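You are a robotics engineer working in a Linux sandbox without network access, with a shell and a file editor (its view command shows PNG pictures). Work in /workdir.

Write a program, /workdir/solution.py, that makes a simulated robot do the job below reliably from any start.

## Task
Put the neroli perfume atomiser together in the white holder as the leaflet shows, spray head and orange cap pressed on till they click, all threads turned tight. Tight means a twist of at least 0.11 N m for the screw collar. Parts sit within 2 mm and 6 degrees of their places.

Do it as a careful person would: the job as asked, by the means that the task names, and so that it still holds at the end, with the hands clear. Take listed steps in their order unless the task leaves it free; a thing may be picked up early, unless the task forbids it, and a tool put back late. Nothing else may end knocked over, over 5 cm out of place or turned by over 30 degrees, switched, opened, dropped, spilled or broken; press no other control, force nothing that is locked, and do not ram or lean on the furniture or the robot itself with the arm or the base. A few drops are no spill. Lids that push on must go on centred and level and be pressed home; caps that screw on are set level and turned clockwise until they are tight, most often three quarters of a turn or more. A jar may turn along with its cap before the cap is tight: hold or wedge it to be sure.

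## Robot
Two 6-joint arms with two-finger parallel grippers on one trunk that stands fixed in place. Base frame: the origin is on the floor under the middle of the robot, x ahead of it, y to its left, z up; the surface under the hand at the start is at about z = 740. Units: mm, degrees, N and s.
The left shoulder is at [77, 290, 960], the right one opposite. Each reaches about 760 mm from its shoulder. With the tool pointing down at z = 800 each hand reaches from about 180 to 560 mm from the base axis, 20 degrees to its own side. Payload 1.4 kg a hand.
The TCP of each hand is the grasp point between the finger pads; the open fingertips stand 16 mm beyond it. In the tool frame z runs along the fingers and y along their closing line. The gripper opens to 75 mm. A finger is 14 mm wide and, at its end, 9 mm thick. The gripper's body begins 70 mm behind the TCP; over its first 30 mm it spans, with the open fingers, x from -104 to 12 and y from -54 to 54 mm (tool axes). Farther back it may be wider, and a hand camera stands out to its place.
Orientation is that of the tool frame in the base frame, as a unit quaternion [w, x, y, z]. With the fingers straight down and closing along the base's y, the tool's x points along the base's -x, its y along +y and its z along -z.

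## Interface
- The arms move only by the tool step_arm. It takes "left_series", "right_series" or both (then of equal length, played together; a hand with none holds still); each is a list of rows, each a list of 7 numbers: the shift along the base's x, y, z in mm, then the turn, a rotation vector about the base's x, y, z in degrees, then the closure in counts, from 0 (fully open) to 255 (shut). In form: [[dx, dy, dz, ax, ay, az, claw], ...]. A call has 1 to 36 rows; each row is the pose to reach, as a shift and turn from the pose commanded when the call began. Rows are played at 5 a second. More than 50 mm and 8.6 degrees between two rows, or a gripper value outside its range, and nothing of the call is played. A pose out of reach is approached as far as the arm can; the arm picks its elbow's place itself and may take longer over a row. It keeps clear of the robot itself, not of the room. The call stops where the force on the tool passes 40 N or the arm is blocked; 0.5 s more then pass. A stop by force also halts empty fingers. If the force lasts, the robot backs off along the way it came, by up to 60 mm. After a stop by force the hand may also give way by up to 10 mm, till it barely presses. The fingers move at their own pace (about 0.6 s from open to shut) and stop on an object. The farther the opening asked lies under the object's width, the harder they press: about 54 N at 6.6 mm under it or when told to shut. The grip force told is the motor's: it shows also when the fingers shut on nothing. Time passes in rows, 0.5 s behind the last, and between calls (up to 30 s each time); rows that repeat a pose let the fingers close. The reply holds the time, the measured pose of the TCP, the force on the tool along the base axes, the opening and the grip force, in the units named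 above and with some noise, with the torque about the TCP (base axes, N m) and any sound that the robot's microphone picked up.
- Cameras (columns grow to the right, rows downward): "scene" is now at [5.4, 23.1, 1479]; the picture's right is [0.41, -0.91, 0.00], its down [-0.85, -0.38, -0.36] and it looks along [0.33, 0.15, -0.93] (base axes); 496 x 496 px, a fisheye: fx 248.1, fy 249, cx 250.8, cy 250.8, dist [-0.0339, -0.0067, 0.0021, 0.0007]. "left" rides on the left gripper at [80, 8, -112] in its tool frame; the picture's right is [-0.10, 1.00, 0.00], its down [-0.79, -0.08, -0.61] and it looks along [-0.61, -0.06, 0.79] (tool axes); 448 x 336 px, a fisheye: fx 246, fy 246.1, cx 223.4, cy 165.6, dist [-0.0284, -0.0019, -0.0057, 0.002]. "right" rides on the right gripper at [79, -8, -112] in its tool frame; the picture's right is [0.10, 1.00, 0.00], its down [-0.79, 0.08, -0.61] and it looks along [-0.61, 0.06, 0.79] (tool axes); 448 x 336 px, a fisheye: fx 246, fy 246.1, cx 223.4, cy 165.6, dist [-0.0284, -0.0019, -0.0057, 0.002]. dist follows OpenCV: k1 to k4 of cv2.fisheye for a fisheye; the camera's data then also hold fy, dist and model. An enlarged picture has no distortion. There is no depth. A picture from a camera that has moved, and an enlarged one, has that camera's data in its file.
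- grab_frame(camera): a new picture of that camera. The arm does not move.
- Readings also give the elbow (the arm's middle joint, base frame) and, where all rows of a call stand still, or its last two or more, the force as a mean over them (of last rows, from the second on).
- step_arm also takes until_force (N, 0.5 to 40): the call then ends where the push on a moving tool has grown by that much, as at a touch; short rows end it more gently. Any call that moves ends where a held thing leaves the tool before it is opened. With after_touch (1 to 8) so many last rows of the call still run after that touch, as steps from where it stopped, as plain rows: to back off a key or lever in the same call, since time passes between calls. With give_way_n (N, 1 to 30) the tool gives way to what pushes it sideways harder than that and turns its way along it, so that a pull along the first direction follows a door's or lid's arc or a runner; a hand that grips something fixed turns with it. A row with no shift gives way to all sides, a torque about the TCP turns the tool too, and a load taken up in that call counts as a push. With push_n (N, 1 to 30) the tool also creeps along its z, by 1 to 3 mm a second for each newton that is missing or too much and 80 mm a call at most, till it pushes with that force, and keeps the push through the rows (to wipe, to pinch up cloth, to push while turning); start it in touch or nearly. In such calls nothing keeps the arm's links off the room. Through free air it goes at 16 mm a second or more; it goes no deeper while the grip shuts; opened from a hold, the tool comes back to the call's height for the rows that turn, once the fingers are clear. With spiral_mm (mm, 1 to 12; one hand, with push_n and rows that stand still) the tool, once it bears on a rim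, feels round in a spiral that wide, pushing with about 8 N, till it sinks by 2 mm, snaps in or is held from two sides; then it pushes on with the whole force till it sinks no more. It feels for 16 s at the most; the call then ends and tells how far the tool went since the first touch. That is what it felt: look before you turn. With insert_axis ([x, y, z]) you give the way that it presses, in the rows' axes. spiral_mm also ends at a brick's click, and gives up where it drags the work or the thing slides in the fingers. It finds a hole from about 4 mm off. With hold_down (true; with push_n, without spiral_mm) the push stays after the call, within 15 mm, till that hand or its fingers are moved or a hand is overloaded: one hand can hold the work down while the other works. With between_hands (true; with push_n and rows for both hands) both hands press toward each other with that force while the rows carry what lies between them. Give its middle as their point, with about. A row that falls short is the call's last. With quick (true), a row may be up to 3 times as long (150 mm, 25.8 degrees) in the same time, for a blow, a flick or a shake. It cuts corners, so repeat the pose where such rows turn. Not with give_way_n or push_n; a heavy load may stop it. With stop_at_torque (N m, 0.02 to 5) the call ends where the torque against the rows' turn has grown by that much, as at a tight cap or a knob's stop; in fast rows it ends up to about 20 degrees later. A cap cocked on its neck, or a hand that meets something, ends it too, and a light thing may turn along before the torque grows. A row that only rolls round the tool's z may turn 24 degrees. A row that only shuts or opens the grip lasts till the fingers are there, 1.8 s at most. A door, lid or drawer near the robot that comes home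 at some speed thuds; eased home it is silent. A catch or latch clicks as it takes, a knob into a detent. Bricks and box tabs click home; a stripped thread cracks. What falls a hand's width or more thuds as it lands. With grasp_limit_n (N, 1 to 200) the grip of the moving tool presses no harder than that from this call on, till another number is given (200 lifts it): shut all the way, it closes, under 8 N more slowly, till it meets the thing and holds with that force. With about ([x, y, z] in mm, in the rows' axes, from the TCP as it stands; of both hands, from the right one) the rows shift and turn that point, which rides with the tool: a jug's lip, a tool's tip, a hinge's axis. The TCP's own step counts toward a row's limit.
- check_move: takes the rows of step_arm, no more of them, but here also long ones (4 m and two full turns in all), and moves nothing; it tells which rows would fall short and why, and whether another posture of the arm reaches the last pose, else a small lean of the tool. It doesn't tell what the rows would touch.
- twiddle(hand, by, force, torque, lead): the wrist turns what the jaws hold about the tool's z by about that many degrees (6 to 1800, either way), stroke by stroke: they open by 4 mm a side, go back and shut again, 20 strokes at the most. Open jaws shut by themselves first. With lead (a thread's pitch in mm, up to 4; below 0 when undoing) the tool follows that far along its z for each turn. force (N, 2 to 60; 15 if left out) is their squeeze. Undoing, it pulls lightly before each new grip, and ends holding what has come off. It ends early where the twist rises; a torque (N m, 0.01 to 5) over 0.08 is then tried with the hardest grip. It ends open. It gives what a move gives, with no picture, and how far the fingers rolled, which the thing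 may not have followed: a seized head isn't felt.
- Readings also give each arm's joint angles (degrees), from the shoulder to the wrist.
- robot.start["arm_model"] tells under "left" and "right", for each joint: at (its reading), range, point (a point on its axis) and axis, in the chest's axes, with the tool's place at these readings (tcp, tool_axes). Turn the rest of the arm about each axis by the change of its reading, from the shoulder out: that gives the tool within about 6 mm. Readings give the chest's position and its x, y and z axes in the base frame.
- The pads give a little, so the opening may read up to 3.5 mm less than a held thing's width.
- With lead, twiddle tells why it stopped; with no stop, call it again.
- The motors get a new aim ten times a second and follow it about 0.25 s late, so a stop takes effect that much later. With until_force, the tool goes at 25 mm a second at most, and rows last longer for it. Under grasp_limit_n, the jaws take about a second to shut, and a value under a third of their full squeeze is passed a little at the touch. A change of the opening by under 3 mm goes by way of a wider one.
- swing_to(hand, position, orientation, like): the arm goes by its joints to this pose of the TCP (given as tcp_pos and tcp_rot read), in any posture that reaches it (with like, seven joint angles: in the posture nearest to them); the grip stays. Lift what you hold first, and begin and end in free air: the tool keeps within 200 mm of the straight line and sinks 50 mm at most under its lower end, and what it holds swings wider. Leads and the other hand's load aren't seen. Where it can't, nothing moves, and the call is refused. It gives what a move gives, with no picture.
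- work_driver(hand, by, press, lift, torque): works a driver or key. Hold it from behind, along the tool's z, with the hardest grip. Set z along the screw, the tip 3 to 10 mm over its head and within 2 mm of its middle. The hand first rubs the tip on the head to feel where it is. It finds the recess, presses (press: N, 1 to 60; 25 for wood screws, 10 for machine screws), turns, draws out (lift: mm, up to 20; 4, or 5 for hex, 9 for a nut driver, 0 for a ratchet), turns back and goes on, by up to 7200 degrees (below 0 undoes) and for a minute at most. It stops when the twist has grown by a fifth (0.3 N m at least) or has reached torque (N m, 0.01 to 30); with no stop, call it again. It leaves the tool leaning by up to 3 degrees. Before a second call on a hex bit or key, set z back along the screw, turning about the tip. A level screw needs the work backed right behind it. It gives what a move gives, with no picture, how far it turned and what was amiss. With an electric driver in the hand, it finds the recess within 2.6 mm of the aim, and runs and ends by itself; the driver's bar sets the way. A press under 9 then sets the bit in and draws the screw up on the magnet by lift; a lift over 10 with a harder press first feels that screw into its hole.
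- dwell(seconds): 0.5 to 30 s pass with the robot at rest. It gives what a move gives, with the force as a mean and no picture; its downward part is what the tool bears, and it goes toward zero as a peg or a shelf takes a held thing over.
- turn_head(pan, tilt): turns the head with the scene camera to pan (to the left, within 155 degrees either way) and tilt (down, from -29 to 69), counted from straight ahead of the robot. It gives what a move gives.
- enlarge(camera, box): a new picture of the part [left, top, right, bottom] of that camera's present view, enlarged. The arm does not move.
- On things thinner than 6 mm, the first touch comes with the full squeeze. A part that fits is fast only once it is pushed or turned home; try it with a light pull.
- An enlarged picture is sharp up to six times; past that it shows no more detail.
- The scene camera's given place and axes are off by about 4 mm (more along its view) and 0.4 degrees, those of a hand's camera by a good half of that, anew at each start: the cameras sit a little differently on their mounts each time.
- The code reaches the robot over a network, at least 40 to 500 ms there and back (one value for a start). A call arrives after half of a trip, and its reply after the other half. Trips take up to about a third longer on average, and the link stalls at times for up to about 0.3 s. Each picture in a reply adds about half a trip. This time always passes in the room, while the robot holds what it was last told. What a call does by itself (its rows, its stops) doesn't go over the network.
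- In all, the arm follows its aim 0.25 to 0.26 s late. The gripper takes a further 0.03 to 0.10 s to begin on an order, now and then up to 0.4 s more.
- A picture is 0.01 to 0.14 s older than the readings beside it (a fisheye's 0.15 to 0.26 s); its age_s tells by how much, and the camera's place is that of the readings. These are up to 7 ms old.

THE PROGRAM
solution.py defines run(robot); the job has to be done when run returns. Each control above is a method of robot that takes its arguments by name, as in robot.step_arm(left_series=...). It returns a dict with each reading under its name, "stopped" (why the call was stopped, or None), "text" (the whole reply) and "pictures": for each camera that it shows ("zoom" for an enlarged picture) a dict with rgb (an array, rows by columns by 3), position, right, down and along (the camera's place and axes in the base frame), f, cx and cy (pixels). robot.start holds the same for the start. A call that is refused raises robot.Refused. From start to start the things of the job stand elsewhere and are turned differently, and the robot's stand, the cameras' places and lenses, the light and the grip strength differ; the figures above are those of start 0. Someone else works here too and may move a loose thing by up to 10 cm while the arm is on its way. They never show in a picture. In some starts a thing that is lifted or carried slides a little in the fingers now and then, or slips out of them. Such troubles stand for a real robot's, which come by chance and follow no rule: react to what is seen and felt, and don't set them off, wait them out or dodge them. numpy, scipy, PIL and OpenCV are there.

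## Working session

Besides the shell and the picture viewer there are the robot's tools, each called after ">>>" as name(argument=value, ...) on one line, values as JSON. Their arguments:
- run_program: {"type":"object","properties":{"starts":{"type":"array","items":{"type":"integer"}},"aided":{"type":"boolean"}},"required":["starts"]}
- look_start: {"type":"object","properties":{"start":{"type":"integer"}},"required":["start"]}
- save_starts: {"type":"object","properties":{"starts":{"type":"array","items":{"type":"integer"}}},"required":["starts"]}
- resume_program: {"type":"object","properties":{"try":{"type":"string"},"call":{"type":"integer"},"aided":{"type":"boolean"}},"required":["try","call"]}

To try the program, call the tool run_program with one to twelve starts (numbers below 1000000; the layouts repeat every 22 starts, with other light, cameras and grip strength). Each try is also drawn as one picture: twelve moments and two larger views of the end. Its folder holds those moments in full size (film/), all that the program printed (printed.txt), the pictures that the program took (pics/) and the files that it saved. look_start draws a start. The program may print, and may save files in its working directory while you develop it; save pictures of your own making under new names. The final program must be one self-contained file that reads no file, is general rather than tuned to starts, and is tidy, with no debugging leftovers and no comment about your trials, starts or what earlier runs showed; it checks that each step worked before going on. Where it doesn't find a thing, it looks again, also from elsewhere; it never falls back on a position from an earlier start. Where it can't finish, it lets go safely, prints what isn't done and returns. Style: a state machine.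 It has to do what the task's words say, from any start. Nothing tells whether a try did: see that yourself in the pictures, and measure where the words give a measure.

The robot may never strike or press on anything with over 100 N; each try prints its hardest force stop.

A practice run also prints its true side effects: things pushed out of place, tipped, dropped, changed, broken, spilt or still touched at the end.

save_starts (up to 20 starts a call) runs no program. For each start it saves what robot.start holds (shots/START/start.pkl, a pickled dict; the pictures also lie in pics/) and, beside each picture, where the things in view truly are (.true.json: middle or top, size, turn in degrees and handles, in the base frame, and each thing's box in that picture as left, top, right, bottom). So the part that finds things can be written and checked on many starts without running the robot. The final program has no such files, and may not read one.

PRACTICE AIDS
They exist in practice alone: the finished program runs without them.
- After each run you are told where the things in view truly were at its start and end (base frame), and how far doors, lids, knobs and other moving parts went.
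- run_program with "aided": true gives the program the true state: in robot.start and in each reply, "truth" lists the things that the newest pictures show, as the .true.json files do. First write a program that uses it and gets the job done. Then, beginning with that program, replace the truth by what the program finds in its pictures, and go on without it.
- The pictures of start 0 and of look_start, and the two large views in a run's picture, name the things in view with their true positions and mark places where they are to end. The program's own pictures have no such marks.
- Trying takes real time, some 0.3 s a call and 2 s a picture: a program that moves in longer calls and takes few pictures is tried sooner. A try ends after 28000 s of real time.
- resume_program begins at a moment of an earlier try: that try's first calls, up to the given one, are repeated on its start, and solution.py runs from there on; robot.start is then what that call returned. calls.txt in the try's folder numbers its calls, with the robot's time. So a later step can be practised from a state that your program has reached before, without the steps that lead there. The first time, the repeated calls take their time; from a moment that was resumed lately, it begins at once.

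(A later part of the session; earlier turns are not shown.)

```bash
cd /workdir; wc -l src/*.py; ls; ls tools exp
```

```text
   111 src/a_geom.py
   258 src/b_vision.py
    86 src/c_arm.py
   138 src/d_parts.py
   334 src/e_survey.py
   328 src/f_hand.py
   341 src/g_plan.py
   599 src/h_job.py
    10 src/i_run.py
  2205 total
__pycache__
data
exp
pics
runs
shots
solution.py
src
start0
tools
exp:
base.py
dev.py
e1.py
e2.py
e3.py
e4.py
r1.py
r2.py
r3.py
r4.py
r5.py

tools:
cal.py
cal2.py
dev.sh
ed.py
fallen.pkl
fing.py
fits.py
hm.py
lagdata.py
ld.py
lg.sh
mk.sh
mk_fallen.py
mock.py
nar.py
off.py
py
sheet.py
src_015
src_016
src_017
src_021
src_023
src_024
src_025
st.py
t_fallen.py
t_fits.py
t_locs.py
t_plan.py
t_plan2.py
t_plan3.py
t_survey.py
t_views.py
tr.py
viz.py
vl.py
vloc.py
```

```bash
cd /workdir; cat src/g_plan.py
```

```text
# ---------------------------------------------------------------- choosing a hand and a grip

LEANS = (0, 8, 15, 22, 29, 35, 40, 45, 51)
BACKWARD_LEANS = (-33, -26, -14)
CARRY_Z = 868.0
SPARE, SHUT = 7.0, 2.0

# A grip on a part: the hand's yaw from where the part faces and its lean; of a fallen part, whether it takes only
# the upper side, and where along its axis.
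Grip = collections.namedtuple("Grip", "yaw lean shallow hold", defaults=(False, 0))
# A push with the shut fingers: the hand's yaw and lean, the push's heading from where the part faces, how far the
# fingers are to the left of the part's middle, and how far the part is to go.
Shove = collections.namedtuple("Shove", "yaw lean way aside length")
# A hand takes the part with a grip and, with a yaw and a lean, fits it or else sets it down on a spot of the table.
Plan = collections.namedtuple("Plan", "cost hand grip yaw lean spot")
# The first half of such a plan: its cost, that of the hand's nearness to the table at this lean, and how the part then rests.
Opening = collections.namedtuple("Opening", "cost at_table hand grip held width lean rest")


def tips_level(axes):
    """How high the lowest point of the fingertips is over the TCP."""
    return min((axes @ (x, 0, FINGER_TIP_Z))[2] for x in (FINGER_NEAR_X, FINGER_LEVELS[0][1]))


def tool_on(part, place, yaw, lean):
    """The tool's pose that grips the upright part at this place."""
    axes = hand_axes(yaw, lean)
    pad = axes @ (1 + max(lean, 0) / 30, 0, FINGER_TIP_Z - part.pad_depth)
    return pose(place[:3, 3] + (-pad[0], -pad[1], part.tip_height - tips_level(axes)), axes)


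def way_of(place, shove):
    return turn(Z * (facing(place) + shove.way)) @ X


def tool_behind(part, place, shove):
    """The tool's pose in which the shut fingers stand just behind the part, ready to push it."""
    axes, way, middle = hand_axes(facing(place) + shove.yaw, shove.lean), way_of(place, shove), carry(place, Z * part.holds[0])
    low, high = part.levels(place)
    fingers = hand_points(SHUT) @ axes.T + Z * (low + 3.5 - tips_level(axes))
    ahead = (fingers[fingers[:, 2] < high + 2] @ way).max() + ((middle - carry(place, part.corners())) @ way).max() + 3
    left = np.cross(Z, way)
    point = middle - ahead * way + left * (shove.aside - FINGER_TIP_Z * axes[:, 2] @ left)
    return pose((*point[:2], low + 3.5 - tips_level(axes)), axes)


def tool_for(part, place, grip):
    """The tool's pose for this grip on the part, however that lies."""
    if isinstance(grip, Shove):
        return tool_behind(part, place, grip)
    if stands(place):
        return tool_on(part, place, facing(place) + grip.yaw, grip.lean)
    axes = hand_axes(facing(place) + grip.yaw, grip.lean)
    point = carry(place, Z * (grip.hold or part.holds[0])) - axes[:, 2] * (FINGER_TIP_Z - part.pad_depth)
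    point += axes[:, 1] * (axes[:, 1] @ (carry(place, part.middle) - point))
    low, high = part.levels(place)
    point[2] = max(point[2], low + 3.5 - tips_level(axes), grip.shallow * (high - 13 - tips_level(axes)))
    return pose(point, axes)


def grip_widths(part, place, tool):
    """The least and the greatest width at which these fingers may stop on the part."""
    line = place[:3, :3].T @ tool[:3, 1]
    along = int(np.abs(line).argmax())
    widest = (2 * part.half_size[0], 2 * part.half_size[1], np.ptp(part.span))[along]
    if part.period or along == 2:
        return widest, widest
    return part.grip_width, part.grip_width if stands(place) else widest


def opening_for(part, place, grip):
    return SHUT if isinstance(grip, Shove) else grip_widths(part, place, tool_for(part, place, grip))[1] + 2 * SPARE


class Clearance:
    """How high things stand at each spot of the table: for sure, and then perhaps within a few margins.

    The head sees the other things from one side only, so that they seem longer along its line of sight than they are.
    """

    MARGINS = (2, 6, 12, 22)
    ALONG_SIGHT = cell_of([GRID + reach * unit(GRID) for reach in (-18, 0, 18)])

    def __init__(self, others, places):
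        known = np.zeros_like(others)
        for thing, place in places.items():
            for block in blocks_of(thing):
                points = carry(place, block)
                outline = cv2.convexHull(cell_of(points)[:, ::-1].astype(np.int32))
                known = np.maximum(known, cv2.fillConvexPoly(np.zeros_like(known), outline, float(points[:, 2].max())))
        sure = np.maximum(others[self.ALONG_SIGHT[..., 0], self.ALONG_SIGHT[..., 1]].min(axis=0), np.minimum(others, TABLE_Z + 24))
        self.maps = np.array([np.maximum(known, sure)]
                             + [cv2.dilate(np.maximum(known, others), disc(margin / CELL)) for margin in self.MARGINS])

    def gaps(self, points):
        """For each map, the least height of these points over what is below them."""
        cells = cell_of(points)
        return (points[:, 2] - self.maps[:, cells[:, 0], cells[:, 1]]).min(axis=1)

    def cost(self, tool, width):
        """A price for how near the hand comes to things; the farther from the TCP, the less sure is a point's height."""
        points = hand_points(round(width))
        placed = carry(tool, points) - 0.04 * np.outer(np.hypot(points[:, 0], points[:, 2]), Z)
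        return float(np.array([100, 22, 12, 4, 0.7]) @ (self.gaps(placed) < 1.5))

    def hidden_share(self, eye, points):
        """The share of the points that things on the table hide from the eye."""
        rays = points[:, None] + (eye - points)[:, None] * np.linspace(0.04, 0.9, 30)[None, :, None]
        cells = cell_of(rays)
        return float((rays[..., 2] < self.maps[0][cells[..., 0], cells[..., 1]] - 1).any(axis=1).mean())


def posture_cost(side, tools):
    room = min(posture(side, tool)[2] for tool in tools)
    return 50 / room if room > 3 else 150 - room


def view_pose(side, tool):
    """A pose back along the fingers from this one, at carrying height."""
    return eased(side, tool, lambda view: view @ pose(Z * max(CARRY_Z + 20 - view[2, 3], 40) / view[2, 2]))


def set_down_pose(part, held, yaw, lean, spot):
    """The tool's pose in which the part, held like this, touches the table at the spot."""
    return part.resting(hand_axes(yaw, lean) @ held[:3, :3], spot) @ inverse(held)


def pitch_of(held, lean):
    """By how much more a hand must lean to hold the part upright; None if it holds the part by its ends."""
    axis = hand_axes(0, lean) @ held[:3, 2]
    return None if abs(axis[1]) > 0.7 else np.degrees(np.arctan2(axis[0], axis[2]))


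class Planner:
    """Chooses how to bring a part to the work: at once, or by way of a spot where it is set down a better way."""

    DETOUR = 6.0

    def __init__(self, hands, part, places, fitted, others, spots):
        self.hands, self.part, self.holder = hands, part, places[HOLDER]
        rest = {thing: place for thing, place in places.items() if thing is not part}
        self.on_table = Clearance(others, rest)
        self.at_work = Clearance(others, {thing: place for thing, place in rest.items() if thing not in fitted})
        self.on_bare_table = Clearance(np.full_like(others, TABLE_Z), {})
        away = np.linalg.norm(spots - self.holder[:2, 3], axis=1)
        cells = cell_of(spots)
        crowded = cv2.dilate(self.on_table.maps[-1], disc(20 / CELL))[cells[:, 0], cells[:, 1]] > TABLE_Z + 1
        self.spots = spots[(away > 100) & (away < 330) & ~crowded]

    @staticmethod
    def cost(hand, tool, width, clearance, lift, seen=None):
        """The price of a pose of the hand, from which it must be able to rise by lift and to see some points."""
        askew = wrap(heading(tool[:3, 1]) - 90 - heading(tool[:3, 3] - arm_base(hand.side)))
        if abs(askew) > 120:
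            return 1000.0
        cost = posture_cost(hand.side, [tool, raised(tool, lift)]) + (askew / 70) ** 2
        if cost < 100:
            cost += min(posture_cost(hand.side, [raised(tool, max(lift, CARRY_Z - tool[2, 3]))]), 8) / 2
            gaps = (gap_between(tool, shunned) for shunned in hand.shunned)
            cost += sum(6 * np.exp(-(angle / 20) ** 2) for distance, angle in gaps if distance < 190)
            cost += clearance.cost(tool, width)
            if seen is not None:
                cost += 8 * clearance.hidden_share(carry(raised(tool, 15), hand.mount[:3, 3]), seen)
        return cost

    def picks(self, place, leans, step=12, clearance=None):
        """For each hand, lean and kind of grip on the part, the cheapest grip: its cost, hand, grip, tool and opening."""
        part = self.part
        if lies(place):
            kinds = [(0,), (180,)] + ([(90, 270)] if np.ptp(part.span) < 55 else [])
        else:
            kinds = [(90, 270), (0, 180)] if part.period else [range(0, 360, step)]
        seen = carry(place, part.corners() * (0.9, 0.9, 0) + Z * (part.span[1] / 3 if stands(place) else part.holds[0]))
        depths, holds = ((False, True), part.holds) if lies(place) and part is FLASK else ((False,), (0,))
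        for hand, lean, yaws, shallow, hold in itertools.product(self.hands, leans, kinds, depths, holds):
            options = []
            for grip in (Grip(yaw, lean, shallow, hold) for yaw in yaws):
                tool = tool_for(part, place, grip)
                width = grip_widths(part, place, tool)[1] + 2 * SPARE
                cost = self.cost(hand, tool, width, clearance or self.on_table, np.abs(part.span).max() + 15, seen)
                options.append((cost + 3 * shallow + holds.index(hold), hand, grip, tool, width))
            yield min(options, key=lambda option: option[0])

    def easiest(self, place):
        return min(self.picks(place, LEANS, 6), key=lambda option: option[0])

    def outlook(self, place):
        """Roughly what it costs to bring the part from this place to the work."""
        return min([plan.cost for plan in self.direct(place)] + [self.easiest(place)[0] + 2 * self.DETOUR])

    def fit(self, hand, held, width, lean, step=12):
        """The cheapest yaw for fitting the part, held like this, and its cost."""
        part = self.part
        yaws = range(0, 360, step)
        if part.period:
            yaws = heading(self.holder[:3, 0]) - heading(hand_axes(0, lean) @ held[:3, 0]) + np.array([0, 180])
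        rim = carry(self.holder, HOLDER.corners()[4:] + 2 * Z)
        options = []
        for yaw in yaws:
            axes = hand_axes(yaw, lean)
            tool = pose(self.holder[:3, 3] + Z * part.seat - axes @ held[:3, 3], axes)
            options.append((self.cost(hand, tool, width, self.at_work, part.clear - part.seat + 15, rim), yaw))
        cost, yaw = min(options)
        return cost + ((lean - 15) / 16) ** 2 + 1.2 * max(abs(lean) - 38, 0) + 4 * (part is FLASK and width < 50), yaw

    def direct(self, place, leans=LEANS, step=12):
        """Plans that take the part straight to the work; a part that can stand must stand for that."""
        for cost, hand, grip, tool, width in self.picks(place, leans, step) if stands(place) or self.part is PUMP else ():
            held = inverse(tool) @ place
            pitch = pitch_of(held, grip.lean)
            if cost < 500 and pitch is not None and -40 < grip.lean + pitch < 54:
                extra, yaw = self.fit(hand, held, width, grip.lean + pitch, step)
                yield Plan(cost + extra, hand, grip, yaw, grip.lean + pitch, None)

    def turns(self, held, lean):
        """Ways to set the part down no less upright than it is.

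        Each is the hand's lean, the lean that would leave the part exactly at rest, and a price for what it has to rock.
        """
        pitch = pitch_of(held, lean)
        if pitch is None:
            yield lean, lean, 0
            return
        for aim in (0, 90, -90, 180):
            if abs(aim) < abs(pitch) + 45 and (aim or self.part is not PUMP):
                exact = lean + wrap(pitch - aim)
                slack = 0.6 * (90 - self.part.tipping if abs(aim) == 90 else self.part.tipping)
                for taken in {np.clip(exact, *limits) for limits in ((-34, 50), (-24, 42), (-12, 34))}:
                    if abs(exact - taken) <= slack:
                        yield taken, exact, 6 * ((exact - taken) / slack) ** 2

    def openings(self, place, leans, step):
        """Ways to take the part and to lean it for setting it down, the best first."""
        found = []
        for cost, hand, grip, tool, width in self.picks(place, leans, step):
            held = inverse(tool) @ place
            for lean, exact, price in self.turns(held, grip.lean) if cost < 500 else ():
                low = self.on_bare_table.cost(set_down_pose(self.part, held, 0, lean, (400, 0)), width)
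                rest = hand_axes(0, exact) @ held[:3, :3]
                found.append(Opening(cost + price + (lean / 40) ** 2, low, hand, grip, held, width, lean, rest))
        return sorted(found, key=lambda opening: opening.cost + opening.at_table)

    def remainder(self, place):
        """Roughly what the job will still cost with the part at rest like this."""
        if stands(place) or self.part is PUMP:
            leans = (15, 29) if stands(place) else (51,)
            return min((plan.cost for plan in self.direct(place, leans, 36)), default=1000)
        cost = next((opening.cost + opening.at_table for opening in self.openings(place, (-26, 40, 51), 36)
                     if tilt_of(opening.rest) < tilt_of(place) - 45), 1000)
        return (cost + self.DETOUR + 8) * (1 if lies(place) else 2)

    def set_downs(self, hand, held, width, lean):
        """For some yaws of a hand that leans so, the cheapest spot: its cost, the yaw and the spot."""
        base = arm_base(hand.side)[:2]
        spots = [spot for spot in self.spots if 220 < np.linalg.norm(spot - base) < 520]
        for askew in range(-100, 101, 25):
            options = []
            for spot in spots:
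                yaw = heading(spot - base) + askew
                cost = self.cost(hand, set_down_pose(self.part, held, yaw, lean, spot), width, self.on_table, 60)
                options.append((cost + np.linalg.norm(spot - self.holder[:2, 3]) / 150, yaw, spot))
            yield from sorted(options, key=lambda option: option[0])[:2]

    def detours(self, place):
        """Plans that set the part down on the table first."""
        tried = collections.Counter()
        for cost, _, hand, grip, held, width, lean, rest in self.openings(place, LEANS + BACKWARD_LEANS, 6):
            quarter_turns = round(tilt_of(rest) / 90)
            tried[quarter_turns] += 1
            if tried[quarter_turns] <= 3:
                for extra, yaw, spot in self.set_downs(hand, held, width, lean):
                    if extra < 100:
                        after = self.remainder(self.part.resting(turn(Z * yaw) @ rest, spot))
                        yield Plan(cost + extra + self.DETOUR + after, hand, grip, yaw, lean, spot)

    def shoves(self, place):
        """Plans that push the part along the table; their cost includes that of a grip where it then lies."""
        part = self.part
        middle, corners = carry(place, part.middle), carry(place, part.corners())
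        foot = np.c_[(corners - 3.5 * unit(corners - middle))[:, :2], np.full(len(corners), part.levels(place)[0] + 4)]
        for way, length in itertools.product(range(0, 360, 15), (22, 48)):
            shift = length * way_of(place, Shove(0, 0, way, 0, length))
            if min(self.on_table.gaps(foot + share * shift)[0] for share in (0.4, 0.7, 1)) < 0:
                continue
            options = []
            for hand, yaw, lean, aside in itertools.product(self.hands, (90, 180, 270), (0, 15, 29, 40), (-4, 0, 4)):
                shove = Shove(way + yaw, lean, way, aside, length)
                tool = tool_behind(part, place, shove)
                cost = self.cost(hand, tool, SHUT, self.on_table, 30) + abs(aside) / 2 + lean / 20
                if cost < 60:
                    cost += max(self.on_table.cost(pose(share * shift) @ tool, SHUT) for share in (0.6, 1.15)) / 2
                options.append((cost, hand, shove))
            cost, hand, shove = min(options, key=lambda option: option[0])
            if cost < 60:
                yield Plan(cost + length / 15 + self.pick_cost(pose(shift) @ place), hand, shove, None, None, None)

    def pick_cost(self, place):
        return min(option[0] for option in self.picks(place, (0, 15, 29, 45), 15))

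    def best(self, place):
        """The cheapest plan for the part at this place, on the table or on the work."""
        if stands(place) and np.linalg.norm((place - self.holder)[:2, 3]) < 8:
            plans = [Plan(cost + ((grip.lean - 15) / 16) ** 2, hand, grip, facing(place) + grip.yaw, grip.lean, None)
                     for cost, hand, grip, _, _ in self.picks(place, LEANS, clearance=self.at_work)]
        else:
            plans = list(self.direct(place))
            if min((plan.cost for plan in plans), default=1000) > 2 * self.DETOUR:
                plans += [*self.direct(place, step=4), *self.detours(place)]
        return min(plans, key=lambda plan: plan.cost, default=None)

    def view_of_work(self, hand):
        """A pose from which the hand's camera has the holder well in view."""
        rim = carry(self.holder, HOLDER.corners()[4:] + 2 * Z)
        tools = [tool_on(COLLAR, raised(self.holder, 60), yaw, lean) for yaw in range(0, 360, 12) for lean in (15, 29, 40)]
        return view_pose(hand.side, min(tools, key=lambda tool: self.cost(hand, tool, 73, self.at_work, 60, rim)))

    def search_pose(self, hand, target, askew):
        """A pose high over the table from which the hand's camera looks aslant at the target."""
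        yaw = heading(target - arm_base(hand.side)) + askew
        return eased(hand.side, pose(np.r_[target[:2], CARRY_Z + 60] - turn(Z * yaw) @ (120, 0, 0), hand_axes(yaw, 15)))


def stroke_yaws(hand, place, lean, first, clearance):
    """The yaws, clockwise from the first, through which the hand can turn the collar."""
    yaws = []
    for yaw in first - np.arange(0, 151, 5):
        tool = tool_on(COLLAR, place, yaw, lean)
        if posture(hand.side, hand.reading_at(tool))[2] < 14 or clearance.cost(tool, 40) > 10:
            break
        yaws.append(yaw)
    return yaws


def plan_strokes(hand, place, clearance):
    """The lean and the yaws of a long stroke for screwing the collar."""
    bearing = heading(place[:3, 3] - arm_base(hand.side))
    options = [(lean, stroke_yaws(hand, place, lean, bearing + first, clearance))
               for lean in LEANS[1:-1] for first in (75, 60, 45, 30, 15, 0)]
    return max(options, key=lambda option: len(option[1]) - option[0] / 3)
```

```bash
cd /workdir; cat src/h_job.py | head -420
```

```text
# ---------------------------------------------------------------- the job

FIXED = variances(0.01, 0.01, 0.01, 0.01, 0.01, 0.01)
TIGHT, PITCH = 0.2, 3.0


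def parked(side, work_bearing=0.0):
    """A pose out of the head's view of the work; within the robot's own width, unless the work lies on this side."""
    yaw = SIDES[side] * (34 + np.clip(SIDES[side] * work_bearing, 0, 40))
    return pose(arm_base(side) + turn(Z * yaw) @ (195, 0, 60), hand_axes(yaw))


class Job:
    """The state machine. Each state is a method that returns the name of the next."""

    def __init__(self, robot):
        self.robot = robot
        self.hands = [Hand(robot, side) for side in SIDES]
        self.lookout = Lookout(robot)
        self.todo = list(PARTS)
        self.places, self.others, self.spots = {}, None, None
        self.hand = self.choice = self.in_the_way = self.stand_home = None
        # The parts that may lie any way, with a point near each, and the spots where a part was wrongly seen.
        self.fallen, self.misses = {}, collections.defaultdict(list)
        # For each of these parts, the views of it since it was last touched.
        self.views = collections.defaultdict(list)
        # The last overview without the known things, and for each gripped part where else its colour was to be seen.
        self.backdrop, self.lookalikes = None, {}
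        self.fastened = False
        self.attempts = collections.Counter()
        self.retreats = 0

    @property
    def part(self):
        return self.in_the_way or self.todo[0]

    @property
    def fitted(self):
        return [part for part in PARTS if part not in self.todo]

    @property
    def axis(self):
        """Where the present part is to go on."""
        return self.places[PUMP if self.part in (COLLAR, HEAD) else HOLDER][:2, 3]

    @property
    def pump_in_stand(self):
        return PUMP in self.todo and PUMP in self.places and stands(self.places[PUMP])

    def on_work(self, place):
        return stands(place) and np.linalg.norm(place[:2, 3] - self.axis) < 8

    def attempt(self, what, limit):
        """Count a try at something for the present part; how many there were before."""
        self.attempts[self.part, what] += 1
        if self.attempts[self.part, what] > limit:
            raise Hopeless(f"{limit} tries to {what} the {self.part.name} failed")
        return self.attempts[self.part, what] - 1

    def nearest_hand(self, point):
        return min(self.hands, key=lambda hand: np.linalg.norm(point - arm_base(hand.side)))

    def clearance(self, *without):
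        return Clearance(self.others, {thing: place for thing, place in self.places.items() if thing not in without})

    def planner(self, part=None, places=None):
        return Planner(self.hands, part or self.part, places or self.places, self.fitted, self.others, self.spots)

    def clearing_plan(self, gain):
        """A plan that shifts the stand a little, if that makes the present part easier to take by this much."""
        places = {thing: place for thing, place in self.places.items() if thing is not PUMP or not self.pump_in_stand}
        stand, place, mover = places[STAND], places[self.part], self.planner(STAND, places)
        limit = self.planner().outlook(place) - gain
        cost, hand, grip, tool, width = mover.easiest(stand)
        foot = np.array(list(itertools.product(range(-32, 33, 8), range(-32, 33, 8), [3])))
        plans = []
        for angle in range(0, 360, 30) if cost < limit else ():
            spot = self.stand_home + turn(Z * angle) @ (32, 0, 0)
            shift = pose(spot - stand[:3, 3])
            if mover.on_table.gaps(carry(shift @ stand, foot))[2] > 0:
                after = self.planner(places={**places, STAND: shift @ stand}).outlook(place)
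                plans.append(Plan(after + max(cost, mover.cost(hand, shift @ tool, width, mover.on_table, 70)) / 2,
                                  hand, grip, facing(stand) + grip.yaw, grip.lean, spot))
        return min((plan for plan in plans if plan.cost < limit), key=lambda plan: plan.cost, default=None)

    # ---- moves

    def travel(self, goal, within=3.0):
        """Go to the goal, over all that stands in the way."""
        hand = self.hand
        points = hand_points(round(hand.width))
        if hand.held:
            points = np.r_[points, carry(hand.grip, np.concatenate(blocks_of(hand.held)))]
        clearance, start = self.clearance(hand.held), hand.tool
        distance, angle = gap_between(start, goal)
        far = distance > 200 and not hand.held
        level, pace, margin = 0.0, 20.0 if hand.held else 40.0, min(8 + distance / 10 + angle / 5, 27)
        for tool in way_between(hand.side, start, goal, np.linspace(0, 1, 25)):
            placed = carry(tool, points)
            lowest = placed[:, 2].min()
            lack = max(min(margin - clearance.gaps(placed)[3 + (margin > 20)], CARRY_Z + 25 - lowest), far * (CARRY_Z - lowest))
            if lack > 0:
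                level = max(level, tool[2, 3] + lack)
        if level > min(start[2, 3], goal[2, 3]):
            up, down = (way_up(hand.side, tool, max(0, level - tool[2, 3])) for tool in (start, goal))
            for tool in up + down[::-1]:
                if max(gap_between(tool, hand.tool)) > 6:
                    hand.reach(tool, within=3.5, pace=pace, tries=2)
        hand.reach(goal, within, pace)

    def park(self):
        if self.hand is not None:
            self.travel(parked(self.hand.side, heading(self.places[HOLDER][:3, 3])), within=25)
        self.hand = None

    def take_up(self, hand):
        """Work with this hand. Its first look is at its own fingers and the holder, which ties its readings to the table."""
        if hand is not self.hand:
            self.park()
        self.hand = hand
        if hand.width < 70:
            hand.open(75)
        if not hand.anchored:
            self.travel(self.planner().view_of_work(hand), within=10)
            hand.calibrate()
            self.see_holder()
            hand.anchored = True

    def let_go(self):
        """Open the fingers and lift them clear of the part between them."""
        hand = self.hand
        top = hand.held.levels(hand.tool @ hand.grip)[1] if hand.held else self.part.levels(self.places[self.part])[1]
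        hand.open(hand.width + 2 * SPARE)
        hand.lift(top + 12 - hand.tool[2, 3] - tips_level(hand.tool[:3, :3]))

    def withdraw(self):
        """Loosen the fingers and rise to carrying height."""
        hand = self.hand
        hand.open(hand.width + 2 * SPARE if hand.held or hand.grip_force > 2 else hand.width)
        hand.lift(max(CARRY_Z + 20 - hand.tool[2, 3], 20))

    def aligned(self, height, shift=(0, 0)):
        """The tool's pose that holds the part upright on the axis of the work, this high over the holder."""
        hand, holder = self.hand, self.places[HOLDER]
        axes = hand_axes(self.choice.yaw, self.choice.lean)
        axes = turn_between(axes @ hand.grip[:3, 2], Z) @ axes
        if self.part.period:
            axes = turn(Z * wrap(heading(holder[:3, 0]) - heading(axes @ hand.grip[:3, 0]), 180)) @ axes
        return pose(np.r_[self.axis + shift, holder[2, 3] + height] - axes @ hand.grip[:3, 3], axes)

    def stroke(self, yaws):
        """Turn the gripped collar clockwise through these yaws, the last way to its seat in steps; whether it is tight."""
        hand, place = self.hand, self.places[COLLAR]
        tools = [about(place[:3, 3], turn(Z * (yaw - yaws[0]))) @ hand.tool for yaw in yaws]
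        loose = (place[2, 3] - self.places[HOLDER][2, 3] - COLLAR.seat - 0.7) / PITCH * 360
        swift = max(1, sum(yaws[0] - yaw < loose for yaw in yaws))
        hand.follow(tools[:swift], push=3)
        for tool in tools[swift:]:
            before = hand.torque[2]
            hand.follow([tool] * 3, push=2)
            if hand.torque[2] > TIGHT and before > 0.75 * TIGHT:
                return True
        return False

    # ---- looks

    def see_holder(self):
        """Tie the hand to the holder; it may do without that once."""
        hand, before = self.hand, self.hand.saw_holder
        hand.saw_holder = hand.look_at(HOLDER, self.places, FIXED) is not None
        if not (hand.saw_holder or before):
            raise Trouble("the holder isn't seen")

    def see_held(self, picture=None):
        if not self.hand.look_at_held(self.places, picture):
            raise Trouble(f"the {self.part.name} isn't seen in the fingers")

    def see_work(self):
        """Measure the held part and the work below it; how far the part is off the work's axis, and how high."""
        hand, part = self.hand, self.part
        self.see_holder()
        points = carry(hand.grip, part.corners())
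        if part in (COLLAR, HEAD):
            points = np.r_[points, carry(inverse(hand.tool) @ self.places[PUMP], PUMP.corners() * (1, 1, 0) + 5 * Z)]
        picture = hand.picture(carry(inverse(hand.mount), points), 6)
        self.see_held(picture)
        if part in (COLLAR, HEAD):
            pump = hand.look_at(PUMP, self.places, variances(0.6, 0.6, 0.2, 0.2, 0.2, 0.1), picture, enough=80)
            if pump is not None:
                self.places[PUMP] = upright((*pump[:2, 3], self.places[PUMP][2, 3]))
        place = (hand.tool @ hand.grip)[:3, 3]
        return np.linalg.norm(place[:2] - self.axis), place[2] - self.places[HOLDER][2, 3]

    def see_fitted(self):
        """How high over the holder the part sits on the work, or None if it isn't seen there."""
        part = self.part
        self.see_holder()
        for doubt in (variances(0.5, 0.5, 3, 0.7, 0.7, 0.7), variances(1.5, 1.5, 6, 4, 4, 3)):
            place = self.hand.look_at(part, self.places, doubt, least=0.4)
            if place is not None and part.seat - 4 < place[2, 3] - self.places[HOLDER][2, 3] < part.caught + 7:
                self.places[part][2, 3] = place[2, 3]
                return place[2, 3] - self.places[HOLDER][2, 3]
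        return None

    def find(self, part, camera, candidates):
        """Look closely at these spots, each with its weight, for the part; whether it was found."""
        known = {thing: place for thing, place in self.places.items() if thing is not part}
        best, least = None, 0.4
        for middle, weight in candidates:
            picture = camera.close_up(middle, 25 + 0.6 * np.ptp(part.span)) if weight > least else None
            sightings = locate_part(picture, part, middle, known, part in self.fallen) if picture else []
            if sightings and sightings[0].worth * weight > least:
                best, least = (picture, sightings), sightings[0].worth * weight
            if least > 0.65:
                break
        if best:
            self.places[part] = self.weigh(part, *best, known)
        return bool(best)

    def weigh(self, part, picture, sightings, known):
        """The part's pose by these sightings; that of a fallen part also by earlier views of it at the same spot."""
        surest = sightings[0]
        if part not in self.fallen or (part is PUMP and stands(surest.place)):
            return surest.place
        earlier = [(other, place) for other, place in self.views[part] if gap_between(other.pose, picture.pose)[0] > 30
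                   and np.linalg.norm(carry(place - surest.place, part.middle)) < 32][-3:]
        places = [sighting.place for sighting in sightings if sighting.worth > 0.7 * surest.worth]
        place = likeliest(part, places + [place for _, place in earlier], earlier + [(picture, surest.place)], known)
        self.views[part] = earlier + [(picture, place)]
        return place

    def find_among(self, part, camera, overview):
        """Look for the part wherever the overview has its colour, and for the pump in its stand; less so where it was missed."""
        candidates = [(self.places[STAND][:3, 3] + 89 * Z, 1.0)] if part is PUMP and STAND in self.places else []
        if part is not PUMP or part in self.fallen:
            rest = overview.without(self.places, [hand for hand in self.hands if hand is not camera])
            around = self.fallen.get(part, self.places[HOLDER][:3, 3])
            candidates += rest.candidates(part, around, part in self.fallen, self.lookalikes.get(part, 0))
        missed = np.reshape(self.misses[part], (-1, 3))
        return self.find(part, camera, [(middle, weight * 0.7 ** (np.linalg.norm((missed - middle)[:, :2], axis=1) < 30).sum())
                                        for middle, weight in candidates])

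    def find_again(self, part):
        """Whether the part is still at its place, as far as the head can see that place."""
        if part not in self.places:
            return False
        place = self.places[part]
        outline = carry(place, part.corners() * (1, 1, 0) + Z * part.span[1] / 2)
        hidden = self.clearance(part, STAND).hidden_share(self.lookout.lens.pose[:3, 3], outline)
        if not (self.on_work(place) or hidden > 0.25 or self.find(part, self.lookout, [(outline.mean(axis=0), 1.0)])):
            self.lose(part, place[:3, 3])
        return part in self.places

    def lose(self, part, point):
        """Forget the part's place: it may lie any way round this point."""
        self.places.pop(part, None)
        if part is STAND:
            self.stand_home = None
        else:
            self.fallen[part] = point

    def miss(self, why):
        """The hand doesn't find the part where it was seen."""
        middle = carry(self.places[self.part], self.part.middle)
        self.misses[self.part].append(middle)
        self.lose(self.part, middle)
        raise Trouble(why)

    # ---- states

    def start(self):
        for hand in self.hands:
            hand.reach(parked(hand.side), within=25)
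        holder = self.lookout.find_holder()
        if holder is None:
            self.attempt("find the holder for", 2)
            return "start"
        self.places[HOLDER] = holder
        for hand in self.hands:
            hand.reach(parked(hand.side, heading(holder[:3, 3])), within=25)
        return "survey"

    def survey(self):
        """With the arms out of the way, find all parts that are still to be fitted."""
        self.in_the_way = None
        self.attempt("find", 16)
        self.park()
        self.lookout.face(self.places[HOLDER][:3, 3])
        missing = [part for part in [STAND] + self.todo if not self.find_again(part)]
        overview = self.lookout.overview()
        for part in missing:
            self.find_among(part, self.lookout, overview)
        if STAND in self.places and self.stand_home is None:
            self.stand_home = self.places[STAND][:3, 3].copy()
        self.backdrop = overview.without(self.places, self.hands)
        self.others, self.spots = self.backdrop.heights(), overview.bare_spots()
        return "plan" if self.part in self.places else "search"

    def search(self):
        """Look for the part from other places with a hand's camera, and where the parked arm hid the table."""
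        part, holder = self.part, self.places[HOLDER][:3, 3]
        count = self.attempt("search for", 16)
        if count % 8 == 7:
            self.misses.clear()
        if count % 4 == 2 and self.attempts[part, "reach"]:
            return "inspect"
        self.fallen.setdefault(part, holder)
        target = (self.fallen[part], holder, holder + turn(Z * 60 * count) @ (130, 0, 0))[min(count % 4, 2)]
        self.take_up(self.nearest_hand(target))
        self.travel(self.planner().search_pose(self.hand, target, (50, -50)[(count + count // 4) % 2]), within=15)
        for camera in (self.hand, self.lookout):
            overview = camera.overview()
            if part is PUMP and STAND not in self.places:
                self.find_among(STAND, camera, overview)
            if self.find_among(part, camera, overview):
                self.others = self.others_without(part)
                return "plan"
        return "search"

    def inspect(self):
        """Look whether the part has come to sit on the work."""
        self.take_up(self.hand or self.nearest_hand(self.places[HOLDER][:3, 3]))
        self.travel(self.planner().view_of_work(self.hand), within=10)
        self.places[self.part] = raised(self.places[HOLDER], self.part.seat + 2)
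        return "verify"

    def others_without(self, part):
        """The map of heights, less what this part was taken for while it was unknown."""
        near_part = np.linalg.norm(GRID - carry(self.places[part], part.middle)[:2], axis=2) < np.ptp(part.span) / 2 + 25
        return np.where(near_part & (self.others < TABLE_Z + 100), np.float32(TABLE_Z), self.others)

    def plan(self):
        """Choose how to take the part; first make room for that, if there is too little."""
        part, place, planner = self.part, self.places[self.part], self.planner()
        before = self.attempt("reach", 18)
        self.choice = planner.best(place)
        log('plan', self.choice and (self.choice.cost, self.choice.hand.side, *self.choice[2:]), 'tilt', tilt_of(place))
        cost, gain = self.choice.cost if self.choice else 1000, 40 if self.pump_in_stand else 5
        movable = STAND in self.places and self.stand_home is not None and not (part is PUMP and self.pump_in_stand)
        clearing = self.clearing_plan(gain) if cost > gain + 9 and before < 4 and movable else None
        log('clearing', clearing and (clearing.cost, clearing.hand.side, *clearing[2:]))
        if clearing:
            self.choice, self.in_the_way = clearing, STAND
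            if self.pump_in_stand:
                del self.places[PUMP]
        elif cost > 30 and not self.on_work(place) and np.ptp(part.levels(place)) < 60 and (lies(place) or part is not CAP):
            shove = min(planner.shoves(place), key=lambda plan: plan.cost, default=None)
            log('shove', shove and (shove.cost, shove.hand.side, shove.grip), planner.pick_cost(place))
            if shove and shove.cost + 8 < planner.pick_cost(place):
                self.choice = shove
        if self.choice is None or self.choice.cost > 260:
            raise Hopeless(f"no hand can take the {self.part.name} where it is")
        self.take_up(self.choice.hand)
        return "approach"

    def approach(self):
        """Come over the part, and measure it from high up and from close by."""
        hand, part, grip, planned = self.hand, self.part, self.choice.grip, self.places[self.part]
        self.travel(view_pose(hand.side, tool_for(part, planned, grip)), within=10)
        if part in self.fallen and not self.on_work(planned) and not (part is PUMP and stands(planned)):
            if not self.find(part, hand, [(carry(planned, part.middle), 1.2)]):
                self.miss(f"what was taken for the {part.name} is something else")
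        for unsure in (8, 2):
            expected = self.places[part]
            level = not lies(expected) and not self.on_work(expected)
            rise, lean = (0.3, 0.1) if level else (unsure / 3, unsure / 2)
            doubt = doubt_of(expected, unsure, unsure, rise, lean, lean, unsure)
            place = hand.look_at(part, self.places, doubt, enough=40 * (unsure < 8))
            if place is None:
                self.miss(f"the {part.name} isn't where it was seen")
            if level and stands(place) and stands(expected):
                place = upright((*place[:2, 3], expected[2, 3]), facing(place))
                if part is PUMP and STAND in self.places:
                    self.places[STAND][:2, 3] = place[:2, 3]
            self.places[part] = place
            tool = tool_for(part, place, grip)
            if max(angle_between(place[:3, 2], planned[:3, 2]), *gap_between(tool, tool_for(part, planned, grip))) > 25:
                return "plan"
            hover = raised(tool, part.levels(place)[1] + 10 - tool[2, 3] - tips_level(tool[:3, :3]))
            if unsure == 8:
                hand.open(opening_for(part, place, grip))
                self.travel(hover, within=2.5)
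        hand.reach(hover, within=2.5)
        return "shove" if isinstance(grip, Shove) else "grasp"

    def shove(self):
        """Push the part out of a tight spot."""
        hand, part, place, shove = self.hand, self.part, self.places[self.part], self.choice.grip
        start, way = tool_behind(part, place, shove), way_of(place, shove)
        hand.lower(start)
        if hand.tool[2, 3] > start[2, 3] + 4:
            raise Trouble(f"the fingers met something beside the {part.name}")
        for length in np.linspace(0, shove.length + 5, 6)[1:]:
            if hand.move(pose(length * way) @ start, pace=4, push=0, until_force=10)["stopped"]:
                break
        hand.move(pose(-6 * way) @ hand.tool, pace=4, push=0)
        self.views.pop(part, None)
        self.lose(part, carry(place, part.middle) + length * way)
        self.withdraw()
        return "survey"

    def grasp(self):
        hand, part, place = self.hand, self.part, self.places[self.part]
        goal = tool_for(part, place, self.choice.grip)
        narrowest, widest = grip_widths(part, place, goal)
        hand.lower(goal)
        log('at grasp', twist_of(inverse(goal) @ hand.tool))
        if hand.tool[2, 3] > goal[2, 3] + max(4, 0.5 * part.pad_depth):
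            raise Trouble(f"the fingers met something beside the {part.name}")
        self.views.pop(part, None)
        hand.shut(part.squeeze)
        if not narrowest - 3.5 < hand.width < widest + 1.6:
            if self.on_work(place):
                self.miss(f"the {part.name} isn't on the work")
            raise Trouble(f"the fingers didn't close on the {part.name}")
        self.fastened, self.lookalikes[part] = self.fastened and self.on_work(place), self.backdrop.lookalikes(part)
        hand.held, hand.grip, hand.held_width, hand.clicked = part, inverse(hand.tool) @ place, hand.width, False
        hand.grip[1, 3] -= carry(hand.grip, part.middle)[1]
```

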